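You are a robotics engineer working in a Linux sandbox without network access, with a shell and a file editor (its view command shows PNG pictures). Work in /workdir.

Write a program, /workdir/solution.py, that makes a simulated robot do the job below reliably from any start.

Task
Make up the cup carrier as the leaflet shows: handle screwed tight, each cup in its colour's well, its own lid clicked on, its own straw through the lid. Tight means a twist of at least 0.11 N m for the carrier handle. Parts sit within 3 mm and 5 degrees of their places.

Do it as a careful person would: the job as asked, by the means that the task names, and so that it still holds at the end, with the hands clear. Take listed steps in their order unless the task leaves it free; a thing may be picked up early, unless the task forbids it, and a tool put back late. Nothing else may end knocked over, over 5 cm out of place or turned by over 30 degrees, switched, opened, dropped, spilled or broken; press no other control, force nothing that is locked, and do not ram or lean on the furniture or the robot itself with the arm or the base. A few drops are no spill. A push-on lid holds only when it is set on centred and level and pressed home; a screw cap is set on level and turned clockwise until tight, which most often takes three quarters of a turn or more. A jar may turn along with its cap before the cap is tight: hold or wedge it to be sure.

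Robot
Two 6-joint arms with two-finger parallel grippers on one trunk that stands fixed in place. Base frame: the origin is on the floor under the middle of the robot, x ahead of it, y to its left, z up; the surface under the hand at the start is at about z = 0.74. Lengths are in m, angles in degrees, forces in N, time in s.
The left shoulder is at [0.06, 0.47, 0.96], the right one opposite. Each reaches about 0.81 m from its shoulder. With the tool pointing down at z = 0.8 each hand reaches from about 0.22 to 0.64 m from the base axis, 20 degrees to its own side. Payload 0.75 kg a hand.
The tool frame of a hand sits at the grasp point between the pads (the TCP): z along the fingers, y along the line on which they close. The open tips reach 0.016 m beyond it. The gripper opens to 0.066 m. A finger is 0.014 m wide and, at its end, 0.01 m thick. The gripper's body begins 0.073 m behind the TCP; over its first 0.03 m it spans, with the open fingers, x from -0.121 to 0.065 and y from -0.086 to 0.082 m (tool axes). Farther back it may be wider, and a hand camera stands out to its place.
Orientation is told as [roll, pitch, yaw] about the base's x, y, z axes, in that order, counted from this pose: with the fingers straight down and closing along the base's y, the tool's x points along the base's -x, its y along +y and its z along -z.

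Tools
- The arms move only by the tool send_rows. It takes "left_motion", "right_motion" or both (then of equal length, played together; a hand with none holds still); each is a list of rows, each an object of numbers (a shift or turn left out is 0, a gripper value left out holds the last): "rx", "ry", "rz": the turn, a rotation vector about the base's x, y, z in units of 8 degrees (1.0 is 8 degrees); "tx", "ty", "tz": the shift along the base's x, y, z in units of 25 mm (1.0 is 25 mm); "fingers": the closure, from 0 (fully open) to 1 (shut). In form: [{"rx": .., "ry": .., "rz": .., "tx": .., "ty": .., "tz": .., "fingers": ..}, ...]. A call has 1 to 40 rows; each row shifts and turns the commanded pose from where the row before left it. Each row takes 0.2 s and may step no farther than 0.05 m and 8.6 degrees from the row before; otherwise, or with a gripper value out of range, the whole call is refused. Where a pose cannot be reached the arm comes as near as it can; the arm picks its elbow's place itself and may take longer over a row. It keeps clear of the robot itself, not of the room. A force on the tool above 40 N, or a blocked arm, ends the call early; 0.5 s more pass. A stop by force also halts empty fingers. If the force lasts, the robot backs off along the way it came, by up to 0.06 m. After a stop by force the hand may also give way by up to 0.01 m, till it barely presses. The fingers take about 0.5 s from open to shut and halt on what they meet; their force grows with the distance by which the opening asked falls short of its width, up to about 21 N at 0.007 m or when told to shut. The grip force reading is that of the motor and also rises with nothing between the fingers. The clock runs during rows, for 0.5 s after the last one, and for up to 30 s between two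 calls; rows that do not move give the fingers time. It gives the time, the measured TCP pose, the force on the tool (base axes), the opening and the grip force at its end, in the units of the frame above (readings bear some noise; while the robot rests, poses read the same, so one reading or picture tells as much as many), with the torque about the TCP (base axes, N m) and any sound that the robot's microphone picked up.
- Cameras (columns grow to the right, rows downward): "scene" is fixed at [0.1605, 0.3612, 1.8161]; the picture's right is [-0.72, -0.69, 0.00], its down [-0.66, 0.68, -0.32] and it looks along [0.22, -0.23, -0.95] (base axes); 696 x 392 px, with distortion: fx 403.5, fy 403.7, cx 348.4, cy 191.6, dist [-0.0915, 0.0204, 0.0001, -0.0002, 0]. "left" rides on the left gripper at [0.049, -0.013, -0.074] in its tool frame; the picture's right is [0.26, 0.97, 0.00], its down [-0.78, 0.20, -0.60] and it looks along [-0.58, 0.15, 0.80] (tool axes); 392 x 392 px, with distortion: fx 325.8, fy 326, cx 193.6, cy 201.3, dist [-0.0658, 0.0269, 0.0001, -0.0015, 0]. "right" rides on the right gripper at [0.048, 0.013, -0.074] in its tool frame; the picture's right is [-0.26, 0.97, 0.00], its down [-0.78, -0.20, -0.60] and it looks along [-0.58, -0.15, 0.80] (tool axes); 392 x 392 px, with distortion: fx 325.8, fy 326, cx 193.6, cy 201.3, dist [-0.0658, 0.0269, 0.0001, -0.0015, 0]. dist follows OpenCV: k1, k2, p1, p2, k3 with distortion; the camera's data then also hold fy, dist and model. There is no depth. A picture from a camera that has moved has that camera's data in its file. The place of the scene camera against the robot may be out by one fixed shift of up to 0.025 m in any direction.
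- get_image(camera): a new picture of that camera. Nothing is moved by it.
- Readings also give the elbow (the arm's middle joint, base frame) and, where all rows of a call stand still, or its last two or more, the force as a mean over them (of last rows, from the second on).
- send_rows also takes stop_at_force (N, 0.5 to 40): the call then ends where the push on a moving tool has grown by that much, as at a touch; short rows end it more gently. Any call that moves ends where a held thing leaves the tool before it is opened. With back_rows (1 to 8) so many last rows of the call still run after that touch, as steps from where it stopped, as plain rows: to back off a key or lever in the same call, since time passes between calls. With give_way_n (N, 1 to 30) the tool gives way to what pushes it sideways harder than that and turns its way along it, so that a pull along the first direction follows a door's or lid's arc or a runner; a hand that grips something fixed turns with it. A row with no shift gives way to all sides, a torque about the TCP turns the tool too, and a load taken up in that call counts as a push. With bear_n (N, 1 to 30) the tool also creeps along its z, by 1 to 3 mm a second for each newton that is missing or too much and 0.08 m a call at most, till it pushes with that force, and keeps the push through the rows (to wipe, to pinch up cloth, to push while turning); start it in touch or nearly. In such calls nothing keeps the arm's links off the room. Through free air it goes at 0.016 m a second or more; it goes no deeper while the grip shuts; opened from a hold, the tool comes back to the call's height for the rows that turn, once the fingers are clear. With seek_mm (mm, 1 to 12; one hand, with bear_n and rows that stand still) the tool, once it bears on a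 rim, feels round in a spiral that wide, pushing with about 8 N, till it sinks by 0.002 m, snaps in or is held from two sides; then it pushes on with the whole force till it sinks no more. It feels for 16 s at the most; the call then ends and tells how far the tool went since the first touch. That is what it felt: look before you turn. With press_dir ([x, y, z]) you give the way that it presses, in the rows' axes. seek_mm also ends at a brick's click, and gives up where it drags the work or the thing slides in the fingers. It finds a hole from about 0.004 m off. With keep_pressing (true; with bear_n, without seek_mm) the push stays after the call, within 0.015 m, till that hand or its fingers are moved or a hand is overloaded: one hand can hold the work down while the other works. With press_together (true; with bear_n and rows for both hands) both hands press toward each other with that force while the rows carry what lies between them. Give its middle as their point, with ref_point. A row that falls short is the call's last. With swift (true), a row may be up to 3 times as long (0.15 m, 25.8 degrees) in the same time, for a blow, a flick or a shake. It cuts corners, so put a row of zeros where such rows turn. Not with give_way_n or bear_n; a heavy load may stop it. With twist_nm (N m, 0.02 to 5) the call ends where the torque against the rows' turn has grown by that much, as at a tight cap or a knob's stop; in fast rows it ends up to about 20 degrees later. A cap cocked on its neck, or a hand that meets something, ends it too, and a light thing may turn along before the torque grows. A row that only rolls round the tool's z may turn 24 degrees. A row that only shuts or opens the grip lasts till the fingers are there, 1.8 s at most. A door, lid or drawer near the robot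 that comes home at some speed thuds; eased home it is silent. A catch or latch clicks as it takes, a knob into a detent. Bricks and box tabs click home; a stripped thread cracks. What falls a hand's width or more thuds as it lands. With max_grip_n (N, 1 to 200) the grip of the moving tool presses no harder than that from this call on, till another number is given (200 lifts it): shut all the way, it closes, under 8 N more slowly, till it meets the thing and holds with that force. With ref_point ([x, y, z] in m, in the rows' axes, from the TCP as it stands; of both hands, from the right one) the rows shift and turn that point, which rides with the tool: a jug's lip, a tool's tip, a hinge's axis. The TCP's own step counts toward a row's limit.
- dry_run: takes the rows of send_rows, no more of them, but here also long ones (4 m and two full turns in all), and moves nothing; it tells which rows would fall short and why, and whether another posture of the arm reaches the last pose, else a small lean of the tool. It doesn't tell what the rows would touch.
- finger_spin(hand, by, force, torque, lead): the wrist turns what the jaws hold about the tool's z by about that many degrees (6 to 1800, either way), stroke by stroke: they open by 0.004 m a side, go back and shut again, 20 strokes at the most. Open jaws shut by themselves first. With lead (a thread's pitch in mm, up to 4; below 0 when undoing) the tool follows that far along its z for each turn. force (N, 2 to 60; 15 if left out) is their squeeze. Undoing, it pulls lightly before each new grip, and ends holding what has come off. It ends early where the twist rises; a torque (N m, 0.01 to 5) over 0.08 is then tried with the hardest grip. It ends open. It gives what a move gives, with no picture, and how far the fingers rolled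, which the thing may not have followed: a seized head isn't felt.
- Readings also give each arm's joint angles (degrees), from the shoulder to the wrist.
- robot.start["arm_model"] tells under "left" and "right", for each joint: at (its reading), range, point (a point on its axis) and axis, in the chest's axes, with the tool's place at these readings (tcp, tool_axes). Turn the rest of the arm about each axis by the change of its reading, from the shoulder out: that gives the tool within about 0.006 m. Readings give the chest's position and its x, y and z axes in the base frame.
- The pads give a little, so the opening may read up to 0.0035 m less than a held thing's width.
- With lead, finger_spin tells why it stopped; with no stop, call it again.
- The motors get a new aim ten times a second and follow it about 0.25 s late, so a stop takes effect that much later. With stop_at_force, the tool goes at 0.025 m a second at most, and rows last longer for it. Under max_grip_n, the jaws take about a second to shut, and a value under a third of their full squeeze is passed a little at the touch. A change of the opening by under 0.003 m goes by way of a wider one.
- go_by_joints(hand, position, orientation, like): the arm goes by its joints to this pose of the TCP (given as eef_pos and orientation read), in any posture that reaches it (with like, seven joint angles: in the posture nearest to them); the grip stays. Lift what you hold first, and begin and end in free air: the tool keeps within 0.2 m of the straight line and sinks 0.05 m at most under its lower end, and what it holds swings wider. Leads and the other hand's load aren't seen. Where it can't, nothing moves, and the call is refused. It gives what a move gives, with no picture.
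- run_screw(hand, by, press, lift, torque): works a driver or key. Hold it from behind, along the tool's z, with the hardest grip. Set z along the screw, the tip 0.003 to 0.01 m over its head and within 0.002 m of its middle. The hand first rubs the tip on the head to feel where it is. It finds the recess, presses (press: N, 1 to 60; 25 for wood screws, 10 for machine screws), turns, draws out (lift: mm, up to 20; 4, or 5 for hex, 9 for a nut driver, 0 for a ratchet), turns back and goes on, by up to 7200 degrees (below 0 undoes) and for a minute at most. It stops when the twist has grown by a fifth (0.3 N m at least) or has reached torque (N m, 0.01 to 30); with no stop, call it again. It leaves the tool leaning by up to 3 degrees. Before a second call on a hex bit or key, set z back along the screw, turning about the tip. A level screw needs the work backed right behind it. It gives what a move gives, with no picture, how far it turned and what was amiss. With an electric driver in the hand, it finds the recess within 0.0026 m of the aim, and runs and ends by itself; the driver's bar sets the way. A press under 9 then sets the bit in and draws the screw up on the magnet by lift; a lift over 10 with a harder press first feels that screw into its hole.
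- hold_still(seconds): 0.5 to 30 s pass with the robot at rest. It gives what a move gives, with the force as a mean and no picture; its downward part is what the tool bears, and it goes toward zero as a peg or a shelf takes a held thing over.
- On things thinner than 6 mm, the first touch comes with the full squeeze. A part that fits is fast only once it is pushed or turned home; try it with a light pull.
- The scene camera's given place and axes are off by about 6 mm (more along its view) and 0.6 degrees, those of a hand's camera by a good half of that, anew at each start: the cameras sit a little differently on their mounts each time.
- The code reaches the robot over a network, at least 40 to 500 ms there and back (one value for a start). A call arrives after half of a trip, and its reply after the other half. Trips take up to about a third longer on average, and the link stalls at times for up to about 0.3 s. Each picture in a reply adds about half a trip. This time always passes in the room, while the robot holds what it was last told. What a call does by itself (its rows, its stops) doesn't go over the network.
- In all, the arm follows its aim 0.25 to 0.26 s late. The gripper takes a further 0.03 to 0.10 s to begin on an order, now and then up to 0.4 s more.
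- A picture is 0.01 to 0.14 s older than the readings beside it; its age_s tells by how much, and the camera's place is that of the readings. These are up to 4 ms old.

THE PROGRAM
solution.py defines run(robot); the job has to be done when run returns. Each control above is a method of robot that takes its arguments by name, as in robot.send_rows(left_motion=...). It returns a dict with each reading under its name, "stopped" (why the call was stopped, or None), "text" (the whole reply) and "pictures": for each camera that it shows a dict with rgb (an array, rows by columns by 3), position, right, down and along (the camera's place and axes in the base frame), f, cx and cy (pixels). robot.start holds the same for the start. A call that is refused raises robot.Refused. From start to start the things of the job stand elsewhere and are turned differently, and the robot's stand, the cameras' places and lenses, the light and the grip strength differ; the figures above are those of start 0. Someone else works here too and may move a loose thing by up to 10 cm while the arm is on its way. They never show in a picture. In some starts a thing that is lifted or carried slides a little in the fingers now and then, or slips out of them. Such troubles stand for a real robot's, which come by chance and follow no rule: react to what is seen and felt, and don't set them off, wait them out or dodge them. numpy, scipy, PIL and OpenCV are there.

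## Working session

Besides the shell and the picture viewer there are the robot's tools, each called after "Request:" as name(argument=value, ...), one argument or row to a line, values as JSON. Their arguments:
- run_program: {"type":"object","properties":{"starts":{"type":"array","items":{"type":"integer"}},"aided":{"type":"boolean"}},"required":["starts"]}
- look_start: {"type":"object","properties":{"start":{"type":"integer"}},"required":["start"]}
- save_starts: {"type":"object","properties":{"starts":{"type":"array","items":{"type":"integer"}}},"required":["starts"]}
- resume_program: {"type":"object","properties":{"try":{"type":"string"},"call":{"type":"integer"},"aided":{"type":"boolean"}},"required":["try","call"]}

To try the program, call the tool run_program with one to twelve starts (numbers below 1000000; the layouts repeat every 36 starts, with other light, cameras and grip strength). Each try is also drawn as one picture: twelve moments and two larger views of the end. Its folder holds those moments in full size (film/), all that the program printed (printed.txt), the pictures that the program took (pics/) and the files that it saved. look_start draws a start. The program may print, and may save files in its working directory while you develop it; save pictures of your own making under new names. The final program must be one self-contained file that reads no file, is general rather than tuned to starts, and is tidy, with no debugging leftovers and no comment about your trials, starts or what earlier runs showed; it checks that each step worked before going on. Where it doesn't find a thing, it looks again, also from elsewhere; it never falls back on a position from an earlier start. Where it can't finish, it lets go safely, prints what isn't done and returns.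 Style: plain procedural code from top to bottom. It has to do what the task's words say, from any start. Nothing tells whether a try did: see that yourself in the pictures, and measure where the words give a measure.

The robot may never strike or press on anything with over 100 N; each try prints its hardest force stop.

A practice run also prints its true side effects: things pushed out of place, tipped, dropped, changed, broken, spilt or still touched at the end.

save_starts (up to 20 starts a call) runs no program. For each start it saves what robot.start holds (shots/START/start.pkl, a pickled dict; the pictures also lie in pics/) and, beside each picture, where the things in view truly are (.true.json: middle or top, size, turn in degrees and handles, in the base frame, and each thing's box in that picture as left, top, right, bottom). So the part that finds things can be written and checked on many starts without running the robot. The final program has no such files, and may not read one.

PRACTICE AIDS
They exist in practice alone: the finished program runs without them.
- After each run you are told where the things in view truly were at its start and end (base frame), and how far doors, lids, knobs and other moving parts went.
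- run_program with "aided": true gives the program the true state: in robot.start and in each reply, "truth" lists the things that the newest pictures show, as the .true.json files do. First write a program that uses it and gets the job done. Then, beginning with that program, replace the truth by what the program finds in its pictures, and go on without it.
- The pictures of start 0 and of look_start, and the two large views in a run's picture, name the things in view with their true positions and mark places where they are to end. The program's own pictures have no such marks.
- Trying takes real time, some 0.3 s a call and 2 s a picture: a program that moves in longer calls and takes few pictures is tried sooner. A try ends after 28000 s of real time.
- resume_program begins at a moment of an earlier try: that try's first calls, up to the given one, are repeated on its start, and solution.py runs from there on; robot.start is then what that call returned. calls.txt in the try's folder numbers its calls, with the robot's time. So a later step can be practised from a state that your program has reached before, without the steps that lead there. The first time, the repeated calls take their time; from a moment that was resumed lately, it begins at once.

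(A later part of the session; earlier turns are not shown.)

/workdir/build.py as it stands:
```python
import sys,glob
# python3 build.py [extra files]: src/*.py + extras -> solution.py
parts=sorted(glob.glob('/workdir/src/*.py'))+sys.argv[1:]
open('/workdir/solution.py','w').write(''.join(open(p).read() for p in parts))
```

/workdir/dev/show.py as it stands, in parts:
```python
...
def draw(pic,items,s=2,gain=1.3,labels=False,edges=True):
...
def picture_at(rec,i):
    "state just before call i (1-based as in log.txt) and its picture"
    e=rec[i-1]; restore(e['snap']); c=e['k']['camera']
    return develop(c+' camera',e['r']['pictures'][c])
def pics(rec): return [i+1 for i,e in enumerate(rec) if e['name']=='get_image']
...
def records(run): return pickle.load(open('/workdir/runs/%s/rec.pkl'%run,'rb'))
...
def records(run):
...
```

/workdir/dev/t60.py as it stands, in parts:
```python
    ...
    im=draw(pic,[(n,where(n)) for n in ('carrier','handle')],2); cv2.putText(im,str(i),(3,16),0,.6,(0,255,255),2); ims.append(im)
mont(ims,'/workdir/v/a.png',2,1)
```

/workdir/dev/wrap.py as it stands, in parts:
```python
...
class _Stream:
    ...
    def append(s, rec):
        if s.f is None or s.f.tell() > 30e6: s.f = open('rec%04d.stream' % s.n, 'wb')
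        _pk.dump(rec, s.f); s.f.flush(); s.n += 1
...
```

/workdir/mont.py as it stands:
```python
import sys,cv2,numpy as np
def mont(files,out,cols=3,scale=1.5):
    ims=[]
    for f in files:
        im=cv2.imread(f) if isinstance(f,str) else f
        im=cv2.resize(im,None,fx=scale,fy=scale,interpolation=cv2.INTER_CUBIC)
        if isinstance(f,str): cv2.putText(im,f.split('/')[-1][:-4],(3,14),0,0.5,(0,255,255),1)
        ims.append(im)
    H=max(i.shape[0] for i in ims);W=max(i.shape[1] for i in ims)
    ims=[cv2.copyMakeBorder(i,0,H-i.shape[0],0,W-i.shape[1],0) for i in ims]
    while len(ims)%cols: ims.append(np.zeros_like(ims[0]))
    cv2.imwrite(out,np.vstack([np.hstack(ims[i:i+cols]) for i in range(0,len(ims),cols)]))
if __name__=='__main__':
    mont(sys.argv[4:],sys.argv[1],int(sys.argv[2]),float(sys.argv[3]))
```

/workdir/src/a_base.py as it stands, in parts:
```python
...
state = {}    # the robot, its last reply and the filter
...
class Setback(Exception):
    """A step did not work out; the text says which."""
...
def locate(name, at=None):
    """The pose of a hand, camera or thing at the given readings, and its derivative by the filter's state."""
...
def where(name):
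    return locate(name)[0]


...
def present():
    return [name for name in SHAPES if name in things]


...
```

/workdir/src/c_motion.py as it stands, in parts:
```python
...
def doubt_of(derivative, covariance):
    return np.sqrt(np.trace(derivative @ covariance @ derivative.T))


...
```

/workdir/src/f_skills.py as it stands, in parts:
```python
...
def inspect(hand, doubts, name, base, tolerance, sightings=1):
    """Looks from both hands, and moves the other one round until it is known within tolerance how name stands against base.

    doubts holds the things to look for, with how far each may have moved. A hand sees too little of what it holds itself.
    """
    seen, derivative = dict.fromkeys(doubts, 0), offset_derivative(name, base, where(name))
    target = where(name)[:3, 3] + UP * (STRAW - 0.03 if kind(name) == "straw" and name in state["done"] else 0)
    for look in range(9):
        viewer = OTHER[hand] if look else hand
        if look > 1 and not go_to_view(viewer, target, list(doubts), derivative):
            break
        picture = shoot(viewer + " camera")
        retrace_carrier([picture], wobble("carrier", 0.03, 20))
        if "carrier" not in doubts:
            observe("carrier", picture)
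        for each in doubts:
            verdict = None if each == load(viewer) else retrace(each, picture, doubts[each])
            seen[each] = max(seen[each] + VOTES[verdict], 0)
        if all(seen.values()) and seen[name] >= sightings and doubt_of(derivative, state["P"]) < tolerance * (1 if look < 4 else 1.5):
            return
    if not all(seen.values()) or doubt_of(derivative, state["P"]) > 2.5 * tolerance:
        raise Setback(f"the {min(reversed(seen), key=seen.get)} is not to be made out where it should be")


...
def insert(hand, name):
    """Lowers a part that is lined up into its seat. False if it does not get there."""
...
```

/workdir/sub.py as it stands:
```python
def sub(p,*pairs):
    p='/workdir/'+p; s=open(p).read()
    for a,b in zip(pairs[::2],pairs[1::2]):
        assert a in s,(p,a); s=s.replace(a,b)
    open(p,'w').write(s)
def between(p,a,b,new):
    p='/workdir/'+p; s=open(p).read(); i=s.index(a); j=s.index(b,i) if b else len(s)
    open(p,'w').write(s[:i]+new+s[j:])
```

```bash
cd /workdir && cat > /tmp/e2.py <<'E'
import sys; sys.path.insert(0,'/workdir')
from sub import *
sub('src/f_skills.py',
'''    if not all(seen.values()) or doubt_of(derivative, state["P"]) > 2.5 * tolerance:
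        raise Setback(f"the {min(reversed(seen), key=seen.get)} is not to be made out where it should be")
''','''    if not all(seen.values()):
        raise Setback(f"the {min(seen, key=seen.get)} is not where it should be")
    if doubt_of(derivative, state["P"]) > 2.5 * tolerance:
        raise Setback(f"the pictures leave in doubt how the {name} stands")
''')
E
python3 /tmp/e2.py && sed -n '850,872p' runs/031_start95/log.txt | cut -c1-170; sed -n '780,794p' runs/031_start105/log.txt | cut -c1-170; grep -n "green straw" runs/031_start95/log.txt | sed -n '1,200p' | awk -F'[][ ]+' '$2>=440 && $2<=470' | cut -c1-150; grep -n "red lid" runs/031_start105/log.txt | awk -F'[][ ]+' '$2>=380 && $2<=402' | cut -c1-150
```

```text
[439 1895s]   move right 4 err [ 7.57 12.33 32.53] dq [ 0.32 -2.26 -1.35  1.17 -0.96 -0.2 ] q [ 38.  32.  79.  21.  45. 134.] F [6.1, 4.5, 17.8]
[439 1895s] =  before easing right gap 20.7 grip 32.6 F [6.1, 4.5, 17.8] T [0.07, 0.34, 0.12]
[440 1897s] == press -0.7 blue lid in blue cup: [ -1.3   1.3 111. ] tilt 1.4
[441 1899s]   fingers 0.048 right gap 47.5 grip 0.0 F [-6.3, -4.4, -1.7] T [0.14, -0.13, -0.11]
[442 1901s]   move right 8 err [ 0.89  0.34 -1.4 ] dq [ 0.    0.23 -0.1  -0.05 -0.15 -0.03] q [ 36.  23.  82.  20.  52. 133.] F [-2.7, -1.5, -2.1]
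[443 1905s]     obs right carrier True 0.85/105 [442.7 -21.7 763.6] err [-5.3 -6.7  0.6] tilt 0.3/0 yaw -138.0 age 0
[443 1906s]     obs right blue lid True 0.99/108 [483.8 -70.4 877.7] err [-6.2 -8.4  1.7] tilt 0.1/0 yaw 64.0 age 0
[444 1908s]     obs left  carrier True 0.99/48 [442.1 -21.5 763.5] err [-5.9 -6.5  0.5] tilt 0.2/0 yaw -138.0 age 0
[444 1909s]     obs left  handle True 0.90/60 [441.3 -21.6 855.8] err [-6.7 -6.6  1.8] tilt 0.7/0 yaw 138.0 age 0
[444 1909s]     obs left  red straw True 1.00/38 [ 479.7 -275.8  836.5] err [-9.3 -8.8  1.5] tilt 0.2/0 yaw -88.0 age 0
[444 1909s]     obs left  green straw True 0.99/102 [ 568.9 -208.6  837.2] err [ -8.1 -10.6   2.2] tilt 0.2/0 yaw -88.0 age 0
[444 1910s]     obs left  blue cup True 0.84/26 [483.1 -70.  813.6] err [-6.9 -8.   0.6] tilt 0.1/0 yaw 107.0 age 0
[444 1910s]     obs left  blue lid True 1.00/60 [483.  -69.7 876.7] err [-7.  -7.7  0.7] tilt 0.3/0 yaw 64.0 age 0
[444 1910s]     obs left  blue straw True 1.00/59 [ 478.1 -205.3  836.7] err [-8.9 -8.3  1.7] tilt 0.2/0 yaw -88.0 age 0
[444 1910s] == install DONE blue lid in blue cup: [  0.    0.1 111.1] tilt 0.1 | [483.  -69.8 876.7] err [-7.  -7.8  0.7] tilt 0.3/0 yaw 64.0 age 0
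[444 1914s] == plan_step 0 green straw
[446 1927s]   move left 26 err [-2.69  1.03 -1.77] dq [ 0.35 -0.43  0.56 -0.02  0.05  0.48] q [  5. -35. 116.  -0.  85.   0.] F [-2.2, 0.4, -2.8]
[447 1928s]   fingers 0.034 right gap 33.5 grip 0.1 F [4.0, 2.9, 0.1] T [-0.13, 0.04, 0.05]
[449 1938s]   move right 42 err [1.39 1.11 0.85] dq [-0.04  0.05 -0.12  0.09 -0.42 -0.27] q [  34.   19.   86.  -19.   50. -141.] F [1.9, 1.5, -1.4]
[450 1940s]     obs right blue straw True 1.00/46 [ 478.1 -205.3  836.8] err [-8.9 -8.3  1.8] tilt 0.2/0 yaw -88.0 age 0
[450 1941s] == SETBACK in close_on the green straw is not where it was
[451 1946s]   move right 27 err [ 0.28 -1.2   1.7 ] dq [-0.03 -0.09 -0.23 -0.32  0.04  0.18] q [  5. -35. 115.  -0.  85.   0.] F [-0.8, -1.4, -2.0]
[452 1955s]   move left 22 err [-2.75  1.45  0.38] dq [-0.12 -0.63  0.94 -0.36 -0.18  0.01] q [-52.  32.  67. -52.  20. -95.] F [-1.8, 1.9, -1.7]
[382 1630s]     obs left  carrier True 0.74/19 [453.4 138.4 761.9] err [ 1.4  0.4 -1.1] tilt 0.3/0 yaw 34.0 age 0
[382 1630s]     obs left  red cup True 1.00/39 [427.2  82.9 812.2] err [ 1.2 -0.1 -0.8] tilt 0.2/0 yaw 128.0 age 0
[382 1630s]     obs left  green lid True 0.96/65 [516.2 143.3 875.4] err [ 2.2  0.3 -0.6] tilt 0.1/0 yaw -171.0 age 0
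[383 1634s]     obs scene carrier True 0.98/62 [453.3 137.9 762.1] err [ 1.3 -0.1 -0.9] tilt 0.2/0 yaw 34.0 age 0
[383 1634s]     obs scene red cup True 1.00/24 [427.3  82.6 812.4] err [ 1.3 -0.4 -0.6] tilt 0.2/0 yaw 128.0 age 0
[383 1634s]     obs scene green lid True 0.86/22 [516.1 142.7 875.6] err [ 2.1 -0.3 -0.4] tilt 0.1/0 yaw -171.0 age 0
[383 1634s]     obs scene blue lid True 0.90/21 [418.  190.6 875.4] err [ 1.  -0.4 -0.6] tilt 0.4/0 yaw -153.0 age 0
[383 1634s] == stroke along 79 pried 0 total 1090 handle in carrier: [-0.  -0.  13.5] tilt 0.0 | [453.3 137.9 762.1] err [ 1.3 -0.1 -0.9] tilt 0.2/0 yaw 34.0 age 0
[384 1636s]   fingers 0.048 left gap 47.9 grip 0.1 F [-3.5, 2.7, -3.7] T [-0.18, -0.14, 0.04]
[385 1639s]   move left 12 err [-0.16 -0.39 -1.52] dq [-0.04  0.22  0.02 -0.06 -0.17  0.07] q [-16.  21. 109.   2.  70.   4.] F [4.9, -0.5, -1.7]
[386 1642s]     obs left  red lid True 1.00/124 [343.9 394.8 760. ] err [-0.1  0.8  1. ] tilt 0.2/0 yaw -85.0 age 0
[387 1645s]   move left 5 err [-1.07  0.01  0.17] dq [ 0.02 -0.18  0.27 -0.12 -0.13 -0.04] q [-16.  23. 114.   2.  63.   3.] F [-1.5, 0.9, -0.4]
[388 1647s]     obs left  red lid False 0.00/125 [343.9 394.8 760. ] err [-0.1  0.8  1. ] tilt 0.2/0 yaw -85.0 age 2
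[388 1647s] == SETBACK in close_on the red lid is not where it was
[389 1651s]   move left 13 err [-0.2   0.09 -0.59] dq [ 0.08  0.21 -0.08 -0.06  0.27 -0.09] q [  5. -35. 115.  -0.  85.  -0.] F [1.3, 0.8, -0.4]
860:[444 1909s]     obs left  green straw True 0.99/102 [ 568.9 -208.6  837.2] err [ -8.1 -10.6   2.2] tilt 0.2/0 yaw -88.0 age 0
865:[444 1914s] == plan_step 0 green straw
870:[450 1941s] == SETBACK in close_on the green straw is not where it was
894:[463 2007s]     obs left  green straw True 1.00/49 [ 568.3 -208.3  836.2] err [ -8.7 -10.3   1.2] tilt 0.5/0 yaw -88.0 age 0
895:[463 2007s]     obs left  green straw False 0.29/31 [ 568.3 -208.3  836.2] err [ -8.7 -10.3   1.2] tilt 0.5/0 yaw -88.0 age 0
896:[463 2007s]     obs right green straw True 1.00/65 [ 568.2 -208.2  835.8] err [ -8.8 -10.2   0.8] tilt 0.2/0 yaw -88.0 age 0
897:[463 2007s]     obs scene green straw True 1.00/20 [ 568.3 -208.2  835.9] err [ -8.7 -10.2   0.9] tilt 0.2/0 yaw -88.0 age 0
917:[463 2009s]    green straw None [ 568.3 -208.1  836.2] err [ -8.7 -10.1   1.2] tilt 0.3/0 yaw -88.0 age 0
922:[463 2016s] == plan_step 0 green straw
925:[466 2032s]     obs right green straw True 1.00/68 [ 567.9 -207.9  836.7] err [-9.1 -9.9  1.7] tilt 1.6/0 yaw -88.0 age 0
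927:[468 2037s]     obs right green straw True 0.99/93 [ 568.3 -207.2  836.8] err [-8.7 -9.2  1.8] tilt 2.4/0 yaw -88.0 age 0
790:[386 1642s]     obs left  red lid True 1.00/124 [343.9 394.8 760. ] err [-0.1  0.8  1. ] tilt 0.2/0 yaw -85.0 age 0
792:[388 1647s]     obs left  red lid False 0.00/125 [343.9 394.8 760. ] err [-0.1  0.8  1. ] tilt 0.2/0 yaw -85.0 age 2
793:[388 1647s] == SETBACK in close_on the red lid is not where it was
811:[402 1704s]     obs left  red lid False 0.00/48 [344.1 394.8 759.8] err [0.1 0.8 0.8] tilt 0.2/0 yaw -85.0 age 16
812:[402 1704s]     obs left  red lid False 0.00/42 [344.1 394.8 759.8] err [0.1 0.8 0.8] tilt 0.2/0 yaw -85.0 age 16
813:[402 1704s]     obs right red lid False 0.00/48 [344.1 394.8 759.8] err [0.1 0.8 0.8] tilt 0.2/0 yaw -85.0 age 16
814:[402 1704s]     obs right red lid False 0.00/41 [344.1 394.8 759.8] err [0.1 0.8 0.8] tilt 0.2/0 yaw -85.0 age 16
815:[402 1704s]     obs scene red lid False 0.00/32 [344.1 394.8 759.8] err [0.1 0.8 0.8] tilt 0.2/0 yaw -85.0 age 16
831:[402 1706s]    red lid None [364.9 452.6 757.9] err [ 1.9  1.6 -1.1] tilt 0.4/0 yaw -84.0 age 0
840:[402 1706s] == plan_step 0 red lid
```

```bash
cd /workdir && python3 build.py dev/wrap.py exp/x8.py && du -sh runs && df -h . | tail -1 && rm -f runs/031_start{100,107,89,94,97,99,80}/rec*.stream
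```

```text
2.4G	runs
/dev/vda        252G  3.9G   78G   5% /
```

Request:
run_program(
  starts=[108,109,110,111,112,113,114,115,116,117,118,119],
  aided=true,
)

```text
start 108: the program ran to its end; ended at 1443 s after 481 calls; force stops 0; side effects: none; picture: runs/032_start108/film.png
truly, at the start (base frame, m): cup carrier middle [0.381, 0.134, 0.763], turned -100.0 degrees; juice cup middle [0.411, 0.566, 0.799], turned 2.0 degrees; cup straw middle [0.435, -0.13, 0.835], turned -90.0 degrees; juice cup middle [0.402, 0.413, 0.807], turned -179.0 degrees; cup straw middle [0.525, -0.065, 0.835], turned -90.0 degrees; juice cup middle [0.584, 0.463, 0.807], turned -105.0 degrees; cup straw middle [0.435, -0.06, 0.835], turned -90.0 degrees; carrier handle middle [0.597, -0.181, 0.84], turned 1.0 degrees; cup lid middle [0.32, 0.324, 0.759], turned 33.0 degrees; cup lid middle [0.45, -0.285, 0.755], turned 115.0 degrees; cup lid middle [0.334, -0.248, 0.759], turned -80.0 degrees; lid board middle [0.425, -0.135, 0.764], turned -90.0 degrees; cup board middle [0.425, 0.395, 0.744], turned -90.0 degrees; carrier leaflet middle [0.716, 0.167, 0.873], turned -89.0 degrees
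truly, at the end (base frame, m): cup carrier middle [0.379, 0.136, 0.763], turned 164.0 degrees; juice cup middle [0.44, 0.152, 0.813], turned 15.0 degrees; cup straw middle [0.44, 0.152, 0.845], turned -162.0 degrees; juice cup middle [0.335, 0.181, 0.813], turned 13.0 degrees; cup straw middle [0.335, 0.182, 0.846], turned -124.0 degrees; juice cup middle [0.362, 0.075, 0.813], turned -43.0 degrees; cup straw middle [0.362, 0.074, 0.846], turned -47.0 degrees; carrier handle middle [0.379, 0.136, 0.854], turned -127.0 degrees; cup lid middle [0.44, 0.152, 0.876], turned -10.0 degrees; cup lid middle [0.335, 0.181, 0.876], turned -172.0 degrees; cup lid middle [0.362, 0.075, 0.876], turned 159.0 degrees; cup board middle [0.425, 0.395, 0.744], turned -90.0 degrees
The carrier is made up.

start 109: the program ran to its end; ended at 1690 s after 665 calls; force stops 0; side effects: none; picture: runs/032_start109/film.png
truly, at the start (base frame, m): cup carrier middle [0.436, -0.014, 0.763], turned -86.0 degrees; juice cup middle [0.496, 0.297, 0.807], turned -11.0 degrees; cup straw middle [0.485, -0.28, 0.835], turned -90.0 degrees; juice cup middle [0.487, 0.161, 0.807], turned 28.0 degrees; cup straw middle [0.575, -0.215, 0.835], turned -90.0 degrees; juice cup middle [0.587, 0.428, 0.777], turned -174.0 degrees; cup straw middle [0.485, -0.21, 0.835], turned -90.0 degrees; carrier handle middle [0.538, -0.203, 0.848], turned -21.0 degrees; cup lid middle [0.332, 0.256, 0.759], turned -124.0 degrees; cup lid middle [0.425, -0.397, 0.759], turned 83.0 degrees; cup lid middle [0.507, -0.331, 0.759], turned -92.0 degrees; lid board middle [0.475, -0.285, 0.764], turned -90.0 degrees; cup board middle [0.482, 0.24, 0.744], turned -92.0 degrees
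truly, at the end (base frame, m): cup carrier middle [0.431, -0.009, 0.763], turned -170.0 degrees; juice cup middle [0.478, 0.032, 0.813], turned -109.0 degrees; cup straw middle [0.478, 0.032, 0.845], turned 32.0 degrees; juice cup middle [0.371, 0.012, 0.813], turned 35.0 degrees; cup straw middle [0.371, 0.011, 0.846], turned 161.0 degrees; juice cup middle [0.443, -0.07, 0.813], turned 156.0 degrees; cup straw middle [0.444, -0.07, 0.846], turned -14.0 degrees; carrier handle middle [0.431, -0.009, 0.854], turned -87.0 degrees; cup lid middle [0.478, 0.032, 0.876], turned -75.0 degrees; cup lid middle [0.371, 0.012, 0.876], turned -173.0 degrees; cup lid middle [0.443, -0.07, 0.876], turned -71.0 degrees; lid board middle [0.475, -0.285, 0.764], turned -90.0 degrees; scrap tray middle [0.535, 0.56, 0.755], turned -90.0 degrees
Setback: the blue cup is not where it was
Setback: the blue cup is not where it was
The carrier is made up.

start 110: the program ran to its end; ended at 2994 s after 1034 calls; force stops 0; side effects: none; picture: runs/032_start110/film.png
truly, at the start (base frame, m): cup carrier middle [0.468, 0.041, 0.763], turned -98.0 degrees; juice cup middle [0.676, 0.476, 0.799], turned 146.0 degrees; cup straw middle [0.535, -0.23, 0.835], turned -90.0 degrees; juice cup middle [0.552, 0.362, 0.807], turned -176.0 degrees; cup straw middle [0.625, -0.165, 0.835], turned -90.0 degrees; juice cup middle [0.772, 0.366, 0.763], turned 100.0 degrees; cup straw middle [0.535, -0.16, 0.835], turned -90.0 degrees; carrier handle middle [0.582, -0.383, 0.84], turned -26.0 degrees; cup lid middle [0.526, 0.272, 0.759], turned 44.0 degrees; cup lid middle [0.471, -0.183, 0.759], turned 77.0 degrees; cup lid middle [0.362, -0.174, 0.759], turned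 -120.0 degrees; lid board middle [0.525, -0.235, 0.764], turned -90.0 degrees; cup board middle [0.53, 0.317, 0.744], turned -87.0 degrees
truly, at the end (base frame, m): cup carrier middle [0.476, 0.046, 0.763], turned 84.0 degrees; juice cup middle [0.501, -0.009, 0.813], turned -62.0 degrees; cup straw middle [0.502, -0.009, 0.846], turned -8.0 degrees; juice cup middle [0.513, 0.097, 0.813], turned 82.0 degrees; cup straw middle [0.512, 0.096, 0.845], turned -153.0 degrees; juice cup middle [0.414, 0.052, 0.813], turned -144.0 degrees; cup straw middle [0.414, 0.051, 0.845], turned 100.0 degrees; carrier handle middle [0.476, 0.046, 0.854], turned 103.0 degrees; cup lid middle [0.501, -0.009, 0.876], turned -156.0 degrees; cup lid middle [0.513, 0.097, 0.876], turned 42.0 degrees; cup lid middle [0.414, 0.052, 0.876], turned 33.0 degrees
Setback: the right arm was stopped: stopped in row 7 (right hand): the held thing left the tool; the commanded pose is now the measured one
Setback: the right arm was stopped: stopped in row 9 (right hand): the held thing left the tool; the commanded pose is now the measured one
Setback: the handle is not where it was
Setback: the red straw is not to be seen
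Setback: the red straw is not to be seen
Setback: the red straw is not to be seen
Setback: the red straw is not to be seen
Setback: the red straw is not to be seen
Setback: the red straw is not to be seen
Setback: the red straw is not to be seen
Setback: the red straw is not to be seen
Not done: red straw

start 111: the program ran to its end; ended at 1363 s after 474 calls; force stops 0; side effects: none; picture: runs/032_start111/film.png
truly, at the start (base frame, m): cup carrier middle [0.363, 0.138, 0.763], turned 81.0 degrees; juice cup middle [0.53, 0.338, 0.807], turned -89.0 degrees; cup straw middle [0.431, -0.129, 0.835], turned -91.0 degrees; juice cup middle [0.499, 0.463, 0.807], turned -79.0 degrees; cup straw middle [0.521, -0.065, 0.835], turned -91.0 degrees; juice cup middle [0.407, 0.466, 0.807], turned 160.0 degrees; cup straw middle [0.431, -0.059, 0.835], turned -91.0 degrees; carrier handle middle [0.523, 0.171, 0.84], turned 88.0 degrees; cup lid middle [0.284, 0.474, 0.759], turned -102.0 degrees; cup lid middle [0.417, -0.227, 0.759], turned -60.0 degrees; cup lid middle [0.307, -0.057, 0.759], turned 71.0 degrees; cup board middle [0.43, 0.392, 0.744], turned -89.0 degrees
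truly, at the end (base frame, m): cup carrier middle [0.362, 0.145, 0.763], turned 4.0 degrees; juice cup middle [0.311, 0.111, 0.813], turned 44.0 degrees; cup straw middle [0.311, 0.112, 0.845], turned -22.0 degrees; juice cup middle [0.418, 0.117, 0.813], turned -141.0 degrees; cup straw middle [0.419, 0.118, 0.846], turned -103.0 degrees; juice cup middle [0.357, 0.206, 0.813], turned -89.0 degrees; cup straw middle [0.357, 0.207, 0.846], turned -177.0 degrees; carrier handle middle [0.362, 0.145, 0.854], turned -48.0 degrees; cup lid middle [0.311, 0.111, 0.876], turned 52.0 degrees; cup lid middle [0.418, 0.117, 0.876], turned -79.0 degrees; cup lid middle [0.357, 0.206, 0.876], turned 88.0 degrees; cup board middle [0.43, 0.392, 0.744], turned -89.0 degrees
The carrier is made up.

start 112: the program ran to its end; ended at 1359 s after 516 calls; force stops 0; side effects: none; picture: runs/032_start112/film.png
truly, at the start (base frame, m): cup carrier middle [0.414, 0.11, 0.763], turned -89.0 degrees; juice cup middle [0.525, 0.302, 0.807], turned 139.0 degrees; cup straw middle [0.435, -0.13, 0.835], turned -90.0 degrees; juice cup middle [0.632, 0.378, 0.799], turned 122.0 degrees; cup straw middle [0.525, -0.065, 0.835], turned -90.0 degrees; juice cup middle [0.38, 0.33, 0.807], turned -108.0 degrees; cup straw middle [0.435, -0.06, 0.835], turned -90.0 degrees; carrier handle middle [0.566, -0.057, 0.848], turned -83.0 degrees; cup lid middle [0.347, 0.474, 0.759], turned 81.0 degrees; cup lid middle [0.375, -0.123, 0.759], turned -13.0 degrees; cup lid middle [0.407, -0.263, 0.757], turned 96.0 degrees; lid board middle [0.425, -0.135, 0.764], turned -90.0 degrees; cup board middle [0.425, 0.395, 0.744], turned -90.0 degrees; carrier leaflet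 middle [0.707, 0.109, 0.873], turned -92.0 degrees
truly, at the end (base frame, m): cup carrier middle [0.421, 0.116, 0.763], turned -68.0 degrees; juice cup middle [0.373, 0.154, 0.813], turned 101.0 degrees; cup straw middle [0.372, 0.154, 0.845], turned 63.0 degrees; juice cup middle [0.413, 0.053, 0.813], turned -169.0 degrees; cup straw middle [0.412, 0.053, 0.846], turned -91.0 degrees; juice cup middle [0.478, 0.14, 0.813], turned -43.0 degrees; cup straw middle [0.478, 0.139, 0.846], turned -163.0 degrees; carrier handle middle [0.421, 0.116, 0.854], turned -21.0 degrees; cup lid middle [0.373, 0.154, 0.876], turned 172.0 degrees; cup lid middle [0.413, 0.053, 0.876], turned 73.0 degrees; cup lid middle [0.478, 0.14, 0.876], turned 72.0 degrees; cup board middle [0.425, 0.395, 0.744], turned -90.0 degrees
The carrier is made up.

start 113: the program ran to its end; ended at 1311 s after 514 calls; force stops 0; side effects: none; picture: runs/032_start113/film.png
truly, at the start (base frame, m): cup carrier middle [0.486, 0.134, 0.763], turned 116.0 degrees; juice cup middle [0.605, 0.588, 0.778], turned 1.0 degrees; cup straw middle [0.485, -0.13, 0.835], turned -90.0 degrees; juice cup middle [0.43, 0.419, 0.807], turned 90.0 degrees; cup straw middle [0.575, -0.065, 0.835], turned -90.0 degrees; juice cup middle [0.428, 0.337, 0.807], turned -71.0 degrees; cup straw middle [0.485, -0.06, 0.835], turned -90.0 degrees; carrier handle middle [0.541, -0.093, 0.848], turned -93.0 degrees; cup lid middle [0.539, 0.41, 0.759], turned -174.0 degrees; cup lid middle [0.328, -0.28, 0.755], turned 125.0 degrees; cup lid middle [0.425, -0.11, 0.759], turned 34.0 degrees; cup board middle [0.45, 0.403, 0.744], turned -89.0 degrees; carrier leaflet middle [0.764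, 0.117, 0.873], turned -92.0 degrees; lid board middle [0.475, -0.135, 0.764], turned -90.0 degrees
truly, at the end (base frame, m): cup carrier middle [0.49, 0.14, 0.763], turned -76.0 degrees; juice cup middle [0.447, 0.185, 0.813], turned 176.0 degrees; cup straw middle [0.448, 0.185, 0.846], turned -26.0 degrees; juice cup middle [0.474, 0.079, 0.813], turned 41.0 degrees; cup straw middle [0.475, 0.08, 0.845], turned -62.0 degrees; juice cup middle [0.552, 0.155, 0.813], turned 15.0 degrees; cup straw middle [0.552, 0.154, 0.846], turned -144.0 degrees; carrier handle middle [0.49, 0.14, 0.854], turned 142.0 degrees; cup lid middle [0.447, 0.185, 0.876], turned 9.0 degrees; cup lid middle [0.474, 0.079, 0.876], turned -39.0 degrees; cup lid middle [0.552, 0.155, 0.876], turned -127.0 degrees; cup board middle [0.45, 0.403, 0.744], turned -89.0 degrees
The carrier is made up.

start 114: the program ran to its end; ended at 1623 s after 638 calls; force stops 0; side effects: none; picture: runs/032_start114/film.png
truly, at the start (base frame, m): cup carrier middle [0.491, -0.009, 0.763], turned -99.0 degrees; juice cup middle [0.588, 0.306, 0.807], turned 148.0 degrees; cup straw middle [0.485, -0.28, 0.835], turned -90.0 degrees; juice cup middle [0.536, 0.204, 0.807], turned 175.0 degrees; cup straw middle [0.575, -0.215, 0.835], turned -90.0 degrees; juice cup middle [0.476, 0.358, 0.807], turned -101.0 degrees; cup straw middle [0.485, -0.21, 0.835], turned -90.0 degrees; carrier handle middle [0.535, -0.463, 0.84], turned -176.0 degrees; cup lid middle [0.335, 0.275, 0.759], turned -109.0 degrees; cup lid middle [0.312, -0.201, 0.759], turned 10.0 degrees; cup lid middle [0.629, -0.281, 0.759], turned 168.0 degrees; lid board middle [0.475, -0.285, 0.764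], turned -90.0 degrees; cup board middle [0.482, 0.245, 0.744], turned -90.0 degrees
truly, at the end (base frame, m): cup carrier middle [0.491, -0.005, 0.763], turned -137.0 degrees; juice cup middle [0.509, 0.055, 0.813], turned 102.0 degrees; cup straw middle [0.509, 0.054, 0.846], turned 113.0 degrees; juice cup middle [0.431, -0.02, 0.813], turned 94.0 degrees; cup straw middle [0.43, -0.021, 0.846], turned 137.0 degrees; juice cup middle [0.535, -0.05, 0.813], turned -30.0 degrees; cup straw middle [0.536, -0.05, 0.846], turned -130.0 degrees; carrier handle middle [0.491, -0.005, 0.854], turned -144.0 degrees; cup lid middle [0.509, 0.055, 0.876], turned 20.0 degrees; cup lid middle [0.431, -0.02, 0.876], turned 140.0 degrees; cup lid middle [0.535, -0.05, 0.876], turned -86.0 degrees; scrap tray middle [0.535, 0.56, 0.755], turned -90.0 degrees; lid board middle [0.475, -0.285, 0.764], turned -90.0 degrees
Setback: the handle is not where it was
The carrier is made up.

start 115: the program ran to its end; ended at 1348 s after 509 calls; force stops 0; side effects: none; picture: runs/032_start115/film.png
truly, at the start (base frame, m): cup carrier middle [0.374, 0.08, 0.763], turned -104.0 degrees; juice cup middle [0.56, 0.346, 0.799], turned -153.0 degrees; cup straw middle [0.384, -0.179, 0.835], turned -91.0 degrees; juice cup middle [0.436, 0.476, 0.807], turned -52.0 degrees; cup straw middle [0.475, -0.115, 0.835], turned -91.0 degrees; juice cup middle [0.337, 0.473, 0.807], turned 174.0 degrees; cup straw middle [0.385, -0.109, 0.835], turned -91.0 degrees; carrier handle middle [0.478, -0.349, 0.84], turned -87.0 degrees; cup lid middle [0.35, 0.323, 0.759], turned -67.0 degrees; cup lid middle [0.385, -0.245, 0.759], turned 170.0 degrees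; cup lid middle [0.284, -0.212, 0.759], turned 38.0 degrees; lid board middle [0.374, -0.184, 0.764], turned -91.0 degrees; cup board middle [0.362, 0.378, 0.744], turned -96.0 degrees; carrier leaflet middle [0.662, 0.078, 0.873], turned -93.0 degrees
truly, at the end (base frame, m): cup carrier middle [0.378, 0.082, 0.763], turned -60.0 degrees; juice cup middle [0.325, 0.113, 0.813], turned -84.0 degrees; cup straw middle [0.325, 0.114, 0.845], turned -178.0 degrees; juice cup middle [0.377, 0.02, 0.813], turned -97.0 degrees; cup straw middle [0.377, 0.02, 0.845], turned -9.0 degrees; juice cup middle [0.433, 0.113, 0.813], turned -126.0 degrees; cup straw middle [0.433, 0.112, 0.846], turned -152.0 degrees; carrier handle middle [0.378, 0.082, 0.854], turned 38.0 degrees; cup lid middle [0.325, 0.113, 0.876], turned 46.0 degrees; cup lid middle [0.377, 0.02, 0.876], turned 98.0 degrees; cup lid middle [0.433, 0.113, 0.876], turned -39.0 degrees; cup board middle [0.362, 0.378, 0.744], turned -96.0 degrees; scrap tray middle [0.435, 0.66, 0.755], turned -90.0 degrees
Setback: the green straw is not where it was
The carrier is made up.

start 116: the program ran to its end; ended at 1902 s after 638 calls; force stops 0; side effects: none; picture: runs/032_start116/film.png
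truly, at the start (base frame, m): cup carrier middle [0.429, 0.066, 0.763], turned -86.0 degrees; juice cup middle [0.425, 0.264, 0.807], turned 12.0 degrees; cup straw middle [0.485, -0.18, 0.835], turned -90.0 degrees; juice cup middle [0.542, 0.531, 0.777], turned -167.0 degrees; cup straw middle [0.575, -0.115, 0.835], turned -90.0 degrees; juice cup middle [0.578, 0.34, 0.807], turned 166.0 degrees; cup straw middle [0.485, -0.11, 0.835], turned -90.0 degrees; carrier handle middle [0.587, -0.19, 0.848], turned 82.0 degrees; cup lid middle [0.402, 0.386, 0.759], turned 95.0 degrees; cup lid middle [0.407, -0.309, 0.758], turned 77.0 degrees; cup lid middle [0.317, -0.3, 0.756], turned -14.0 degrees; lid board middle [0.475, -0.185, 0.764], turned -90.0 degrees
truly, at the end (base frame, m): cup carrier middle [0.431, 0.065, 0.763], turned -125.0 degrees; juice cup middle [0.437, 0.128, 0.813], turned 0.0 degrees; cup straw middle [0.438, 0.128, 0.845], turned 105.0 degrees; juice cup middle [0.374, 0.039, 0.813], turned 125.0 degrees; cup straw middle [0.374, 0.039, 0.845], turned -147.0 degrees; juice cup middle [0.482, 0.03, 0.813], turned 12.0 degrees; cup straw middle [0.482, 0.03, 0.845], turned -109.0 degrees; carrier handle middle [0.431, 0.065, 0.854], turned 72.0 degrees; cup lid middle [0.437, 0.128, 0.876], turned 60.0 degrees; cup lid middle [0.374, 0.039, 0.876], turned -150.0 degrees; cup lid middle [0.482, 0.03, 0.876], turned -81.0 degrees; cup board middle [0.476, 0.343, 0.744], turned -89.0 degrees
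Setback: the handle is not where it was
Setback: the handle is not where it was
Setback: the handle is not where it was
Setback: the handle is not where it was
The carrier is made up.

start 117: the program ran to its end; ended at 1699 s after 694 calls; force stops 0; side effects: none; picture: runs/032_start117/film.png
truly, at the start (base frame, m): cup carrier middle [0.46, -0.02, 0.763], turned -90.0 degrees; juice cup middle [0.46, 0.426, 0.763], turned -159.0 degrees; cup straw middle [0.485, -0.28, 0.835], turned -90.0 degrees; juice cup middle [0.552, 0.16, 0.807], turned 155.0 degrees; cup straw middle [0.575, -0.215, 0.835], turned -90.0 degrees; juice cup middle [0.533, 0.288, 0.807], turned -34.0 degrees; cup straw middle [0.485, -0.21, 0.835], turned -90.0 degrees; carrier handle middle [0.63, -0.123, 0.84], turned -89.0 degrees; cup lid middle [0.399, 0.291, 0.759], turned -156.0 degrees; cup lid middle [0.42, -0.21, 0.759], turned -37.0 degrees; cup lid middle [0.327, -0.304, 0.759], turned 112.0 degrees; lid board middle [0.475, -0.285, 0.764], turned -90.0 degrees; cup board middle [0.475, 0.245, 0.744], turned -90.0 degrees
truly, at the end (base frame, m): cup carrier middle [0.457, -0.015, 0.763], turned -177.0 degrees; juice cup middle [0.507, 0.019, 0.813], turned 5.0 degrees; cup straw middle [0.507, 0.02, 0.845], turned 68.0 degrees; juice cup middle [0.402, 0.014, 0.813], turned 91.0 degrees; cup straw middle [0.402, 0.012, 0.846], turned -139.0 degrees; juice cup middle [0.46, -0.078, 0.813], turned 13.0 degrees; cup straw middle [0.461, -0.078, 0.845], turned -14.0 degrees; carrier handle middle [0.457, -0.015, 0.854], turned 175.0 degrees; cup lid middle [0.507, 0.019, 0.876], turned -137.0 degrees; cup lid middle [0.402, 0.014, 0.876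], turned -39.0 degrees; cup lid middle [0.46, -0.078, 0.876], turned -4.0 degrees; scrap tray middle [0.535, 0.561, 0.755], turned -90.0 degrees; lid board middle [0.475, -0.284, 0.764], turned -90.0 degrees
Setback: the right arm cannot reach
Setback: the handle is not where it was
The carrier is made up.

start 118: the program ran to its end; ended at 1662 s after 667 calls; force stops 0; side effects: none; picture: runs/032_start118/film.png
truly, at the start (base frame, m): cup carrier middle [0.529, 0.082, 0.763], turned -101.0 degrees; juice cup middle [0.582, 0.35, 0.807], turned -33.0 degrees; cup straw middle [0.535, -0.18, 0.835], turned -88.0 degrees; juice cup middle [0.472, 0.282, 0.807], turned -161.0 degrees; cup straw middle [0.622, -0.112, 0.835], turned -88.0 degrees; juice cup middle [0.572, 0.529, 0.777], turned -54.0 degrees; cup straw middle [0.532, -0.11, 0.835], turned -88.0 degrees; carrier handle middle [0.499, -0.273, 0.848], turned 131.0 degrees; cup lid middle [0.402, 0.388, 0.759], turned 115.0 degrees; cup lid middle [0.36, -0.171, 0.758], turned -6.0 degrees; cup lid middle [0.402, -0.293, 0.759], turned -103.0 degrees; lid board middle [0.525, -0.185, 0.764], turned -88.0 degrees
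truly, at the end (base frame, m): cup carrier middle [0.536, 0.086, 0.763], turned 158.0 degrees; juice cup middle [0.599, 0.095, 0.813], turned 157.0 degrees; cup straw middle [0.598, 0.096, 0.845], turned 42.0 degrees; juice cup middle [0.497, 0.136, 0.813], turned -150.0 degrees; cup straw middle [0.496, 0.137, 0.845], turned 97.0 degrees; juice cup middle [0.513, 0.028, 0.813], turned -135.0 degrees; cup straw middle [0.513, 0.028, 0.845], turned -7.0 degrees; carrier handle middle [0.536, 0.086, 0.854], turned -46.0 degrees; cup lid middle [0.599, 0.095, 0.876], turned 65.0 degrees; cup lid middle [0.497, 0.136, 0.876], turned 107.0 degrees; cup lid middle [0.513, 0.028, 0.876], turned -161.0 degrees; cup board middle [0.506, 0.342, 0.744], turned -88.0 degrees
Setback: the handle is not where it was
The carrier is made up.

start 119: the program ran to its end; ended at 1281 s after 501 calls; force stops 0; side effects: none; picture: runs/032_start119/film.png
truly, at the start (base frame, m): cup carrier middle [0.48, 0.237, 0.763], turned -83.0 degrees; juice cup middle [0.631, 0.537, 0.807], turned -76.0 degrees; cup straw middle [0.49, -0.025, 0.835], turned -91.0 degrees; juice cup middle [0.496, 0.548, 0.807], turned 4.0 degrees; cup straw middle [0.581, 0.039, 0.835], turned -91.0 degrees; juice cup middle [0.524, 0.641, 0.799], turned -39.0 degrees; cup straw middle [0.491, 0.045, 0.835], turned -91.0 degrees; carrier handle middle [0.546, 0.039, 0.848], turned 85.0 degrees; cup lid middle [0.318, 0.49, 0.759], turned 73.0 degrees; cup lid middle [0.353, -0.055, 0.759], turned -90.0 degrees; cup lid middle [0.417, -0.163, 0.756], turned 71.0 degrees; cup board middle [0.473, 0.501, 0.744], turned -92.0 degrees; lid board middle [0.479, -0.029, 0.764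], turned -91.0 degrees
truly, at the end (base frame, m): cup carrier middle [0.482, 0.247, 0.763], turned -140.0 degrees; juice cup middle [0.505, 0.306, 0.813], turned 146.0 degrees; cup straw middle [0.504, 0.306, 0.846], turned -157.0 degrees; juice cup middle [0.421, 0.235, 0.813], turned -95.0 degrees; cup straw middle [0.422, 0.236, 0.846], turned -38.0 degrees; juice cup middle [0.522, 0.199, 0.813], turned 162.0 degrees; cup straw middle [0.523, 0.199, 0.846], turned -34.0 degrees; carrier handle middle [0.482, 0.247, 0.854], turned 93.0 degrees; cup lid middle [0.505, 0.306, 0.876], turned -160.0 degrees; cup lid middle [0.421, 0.235, 0.876], turned 4.0 degrees; cup lid middle [0.522, 0.199, 0.876], turned -57.0 degrees; cup board middle [0.473, 0.501, 0.744], turned -92.0 degrees
The carrier is made up.
```

```bash
cd /workdir && python3 build.py && for s in 109 110 114 115 116 117 118; do echo "#### $s"; grep -n -B1 -E "SETBACK|Error" runs/032_start$s/log.txt | grep -v "^--" | cut -c1-170 | head -24; done
```

```text
#### 109
674-[347 1297s]     obs left  blue cup False 0.37/85 [594.5 428.2 778.9] err [7.5 0.2 1.9] tilt 72.4/73 yaw -174.0 age 0
675:[347 1297s] == SETBACK in close_on the blue cup is not where it was
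723-[362 1363s]     obs left  blue cup False 0.42/83 [593.6 427.8 778.6] err [ 6.6 -0.2  1.6] tilt 72.4/73 yaw -174.0 age 0
724:[362 1363s] == SETBACK in close_on the blue cup is not where it was
#### 110
228-[69 363s] STOP stopped in row 7 (right hand): the held thing left the tool; the commanded pose is now the measured one
229:[69 363s] == SETBACK in pick the right arm was stopped: stopped in row 7 (right hand): the held thing left the tool; the commanded pose is now the measured one
291-[99 502s] STOP stopped in row 9 (right hand): the held thing left the tool; the commanded pose is now the measured one
292:[99 502s] == SETBACK in install the right arm was stopped: stopped in row 9 (right hand): the held thing left the tool; the commanded pose is now the measured one
1086-[571 2623s]     obs left  blue straw True 1.00/27 [493.4 -14.7 848.5] err [11.4 -1.7  3.5] tilt 0.5/0 yaw -156.0 age 0
1087:[571 2623s] == SETBACK in close_on the handle is not where it was
1476-[688 3098s] == look_again missing ['red straw'] done 9
1477:[688 3098s] == SETBACK in work the red straw is not to be seen
1713-[738 3318s] == look_again missing ['red straw'] done 9
1714:[738 3318s] == SETBACK in work the red straw is not to be seen
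1982-[787 3526s] == look_again missing ['red straw'] done 9
1983:[787 3526s] == SETBACK in work the red straw is not to be seen
2211-[836 3733s] == look_again missing ['red straw'] done 9
2212:[836 3733s] == SETBACK in work the red straw is not to be seen
2454-[885 3946s] == look_again missing ['red straw'] done 9
2455:[885 3946s] == SETBACK in work the red straw is not to be seen
2686-[934 4161s] == look_again missing ['red straw'] done 9
2687:[934 4161s] == SETBACK in work the red straw is not to be seen
2922-[985 4383s] == look_again missing ['red straw'] done 9
2923:[985 4383s] == SETBACK in work the red straw is not to be seen
3158-[1034 4583s] == look_again missing ['red straw'] done 9
3159:[1034 4583s] == SETBACK in work the red straw is not to be seen
#### 114
537-[327 1294s]     obs right blue cup True 1.00/29 [470.8 362.5 807.3] err [-5.2  4.5  0.3] tilt 0.3/0 yaw -101.0 age 0
538:[327 1294s] == SETBACK in close_on the handle is not where it was
#### 115
749-[383 1683s]     obs right green straw False 0.49/32 [ 475.9 -114.8  837.6] err [0.9 0.2 2.6] tilt 0.4/0 yaw -91.0 age 0
750:[383 1683s] == SETBACK in close_on the green straw is not where it was
#### 116
683-[370 1650s]     obs left  blue straw True 1.00/28 [ 486.2 -114.5  838.5] err [ 1.2 -4.5  3.5] tilt 0.4/0 yaw -90.0 age 0
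684:[370 1650s] == SETBACK in close_on the handle is not where it was
750-[385 1794s]     obs left  green straw True 1.00/37 [ 577.  -120.5  838.9] err [ 2.  -5.5  3.9] tilt 0.4/0 yaw -90.0 age 0
751:[385 1794s] == SETBACK in close_on the handle is not where it was
1080-[549 2770s]     obs left  blue lid True 1.00/36 [477.4 107.  878.4] err [ 1.4 -4.   2.4] tilt 0.7/0 yaw -3.0 age 0
1081:[549 2770s] == SETBACK in close_on the handle is not where it was
1147-[564 2862s]     obs left  blue lid True 0.99/39 [477.1 107.7 878.9] err [ 1.1 -3.3  2.9] tilt 0.8/0 yaw -3.0 age 0
1148:[564 2862s] == SETBACK in close_on the handle is not where it was
#### 117
600-[283 1067s]   fingers 0.055999999999999994 right gap 56.3 grip 0.0 F [-1.8, -3.4, -1.3] T [0.05, -0.02, 0.02]
601:[283 1067s] == SETBACK in stroke the right arm cannot reach
785-[371 1435s]     obs left  red cup True 0.98/57 [438.   57.6 813.3] err [3.  1.6 0.3] tilt 0.2/0 yaw 57.0 age 0
786:[371 1436s] == SETBACK in close_on the handle is not where it was
#### 118
828-[443 1815s]     obs left  green lid True 1.00/69 [510.7 147.7 876.2] err [-4.3  1.7  0.2] tilt 0.4/0 yaw 78.0 age 0
829:[443 1815s] == SETBACK in close_on the handle is not where it was
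```

```bash
cd /workdir && for x in "110 566 571" "114 322 327" "116 366 370" "116 546 549" "117 367 371" "118 439 443"; do set -- $x; echo "#### $x"; awk -F'[][ ]+' -v a=$2 -v b=$3 '$2>=a && $2<=b' runs/032_start$1/log.txt | grep -E "handle|carrier|plan_" | cut -c1-150; done; echo; awk -F'[][ ]+' '$2>=274 && $2<=286' runs/032_start117/log.txt | grep -v "obs"| cut -c1-200
```

```text
#### 110 566 571
[566 2596s]     obs left  carrier True 0.95/54 [486.3  47.2 764.9] err [13.3  0.2  1.9] tilt 0.4/0 yaw -172.0 age 0
[567 2599s]     obs left  carrier True 0.78/64 [486.2  47.8 765. ] err [13.2  0.8  2. ] tilt 0.3/0 yaw -172.0 age 0
[567 2604s] == plan_step 120 red straw
[567 2605s] == plan_stroke left h180 t30 q [-53.  43.  51.  28.  73. -68.] 105
[571 2623s] == SETBACK in close_on the handle is not where it was
#### 114 322 327
[322 1263s]     obs left  carrier True 0.85/121 [477.    2.8 763.5] err [-1.   2.8  0.5] tilt 0.4/0 yaw -112.0 age 0
[323 1266s]     obs right carrier True 0.94/165 [476.5   3.  763.4] err [-1.5  3.   0.4] tilt 0.3/0 yaw -112.0 age 0
[323 1267s] == install DONE green cup in carrier: [ 53.4 -30.   14. ] tilt 1.0 | [429.3 -36.9 813.6] err [-0.7  2.1  0.6] tilt 0.8/0 yaw 119.0 age 0
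[323 1273s] == plan_step 200 blue cup
[323 1274s] == plan_stroke right h181 t45 q [ 38.  43.  57.  44.  60. -72.] 90
[327 1294s] == SETBACK in close_on the handle is not where it was
#### 116 366 370
[370 1650s] == SETBACK in close_on the handle is not where it was
#### 116 546 549
[549 2770s] == SETBACK in close_on the handle is not where it was
#### 117 367 371
[367 1393s]     obs right carrier True 0.98/166 [439.8  -4.8 763.8] err [5.8 1.2 0.8] tilt 0.2/0 yaw -119.0 age 0
[367 1393s]     obs right handle True 0.82/46 [439.5  -4.  856.5] err [5.5 2.  2.5] tilt 0.4/0 yaw -128.0 age 0
[367 1393s] == install DONE red cup in carrier: [-54.8 -30.3  13.9] tilt 0.2 | [439.9  57.9 813.5] err [4.9 1.9 0.5] tilt 0.1/0 yaw 57.0 age 0
[367 1415s] == plan_step 120 blue cup
[367 1418s] == plan_stroke left h180 t30 q [-59.  44.  50.  27.  72. -66.] 105
[371 1436s] == SETBACK in close_on the handle is not where it was
#### 118 439 443
[439 1764s]     obs right carrier True 0.98/75 [523.6  86.1 762.5] err [-2.4  2.1 -0.5] tilt 0.2/0 yaw 131.0 age 0
[439 1782s] == plan_step 160 red lid
[439 1783s] == plan_stroke left h180 t30 q [-48.  43.  51.  26.  72. -64.] 105
[443 1815s] == SETBACK in close_on the handle is not where it was

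[274 1040s]   move right 14 err [ 0.84 -1.06 -0.44] dq [-0.16  0.09 -0.07  0.06  0.14 -0.17] q [ 37.  36.  53.  26.  76. -62.] F [0.8, -0.1, -1.1]
[276 1044s]   move right 5 err [ 0.27 -0.41  0.37] dq [-0.06  0.01 -0.09  0.03  0.14  0.04] q [ 39.  39.  54.  26.  71. -62.] F [-2.6, -2.3, -1.0]
[278 1049s]   move right 4 err [-0.19 -0.01  0.4 ] dq [-0.01 -0.01 -0.06  0.05  0.11  0.21] q [ 41.  42.  54.  26.  68. -62.] F [-2.6, -2.0, -0.3]
[279 1051s]   fingers 0 right gap 30.0 grip 23.0 F [-0.2, -0.2, 0.1] T [0.19, -0.07, -0.05]
[280 1060s] STOP stopped in row 22 (right hand): the torque grew by the amount asked; the commanded pose is now the measured one
[280 1060s]   move right 22 err [-4.92  4.88  6.72] dq [ 0.68 -1.44  1.62 -0.29 -1.5  -1.68] q [ 58.  45.  48. -27.  75.  68.] F [3.7, 4.8, 2.1]
[281 1063s]   move right 4 err [-1.98  4.18 10.48] dq [ 0.38 -0.09 -1.78 -0.02  0.82 -0.34] q [ 59.  55.  29. -27.  90.  76.] F [-9.1, -13.4, 1.1]
[281 1063s] =  before easing right gap 30.5 grip 23.0 F [-9.1, -13.4, 1.1] T [0.4, -0.41, 0.21]
[283 1067s]   fingers 0.055999999999999994 right gap 56.3 grip 0.0 F [-1.8, -3.4, -1.3] T [0.05, -0.02, 0.02]
[283 1067s] == SETBACK in stroke the right arm cannot reach
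[285 1074s]   move right 26 err [0.29 1.61 1.12] dq [ 0.48  0.07 -0.25 -0.09  0.1   0.5 ] q [  5. -35. 115.  -0.  85.   0.] F [2.7, 0.4, 2.0]
```

```bash
cd /workdir/dev && cat > v2.py <<'E'
from show import *
# v2.py scale cols run:idx ...
sc=float(sys.argv[1]); cols=int(sys.argv[2]); ims=[]; last=None
for a in sys.argv[3:]:
    run,i=a.split(':')
    if run!=last: rec=None; rec=records(run); last=run
    i=max(j for j in pics(rec) if j<=int(i)); pic=picture_at(rec,i)
    pic['pose']=locate(pic['camera'],pic['at'])[0]
    im=draw(pic,[(n,where(n)) for n in present()],sc); cv2.putText(im,run[9:]+':'+str(i)+pic['camera'][0],(3,16),0,.6,(0,255,255),2); ims.append(im)
mont(ims,'/workdir/v/a.png',cols,1)
E
python3 v2.py 1.3 3 032_start110:571 032_start114:327 032_start116:370 032_start116:549 032_start117:371 032_start118:443 032_start109:347 032_start115:383
```

```text
(no output)
```

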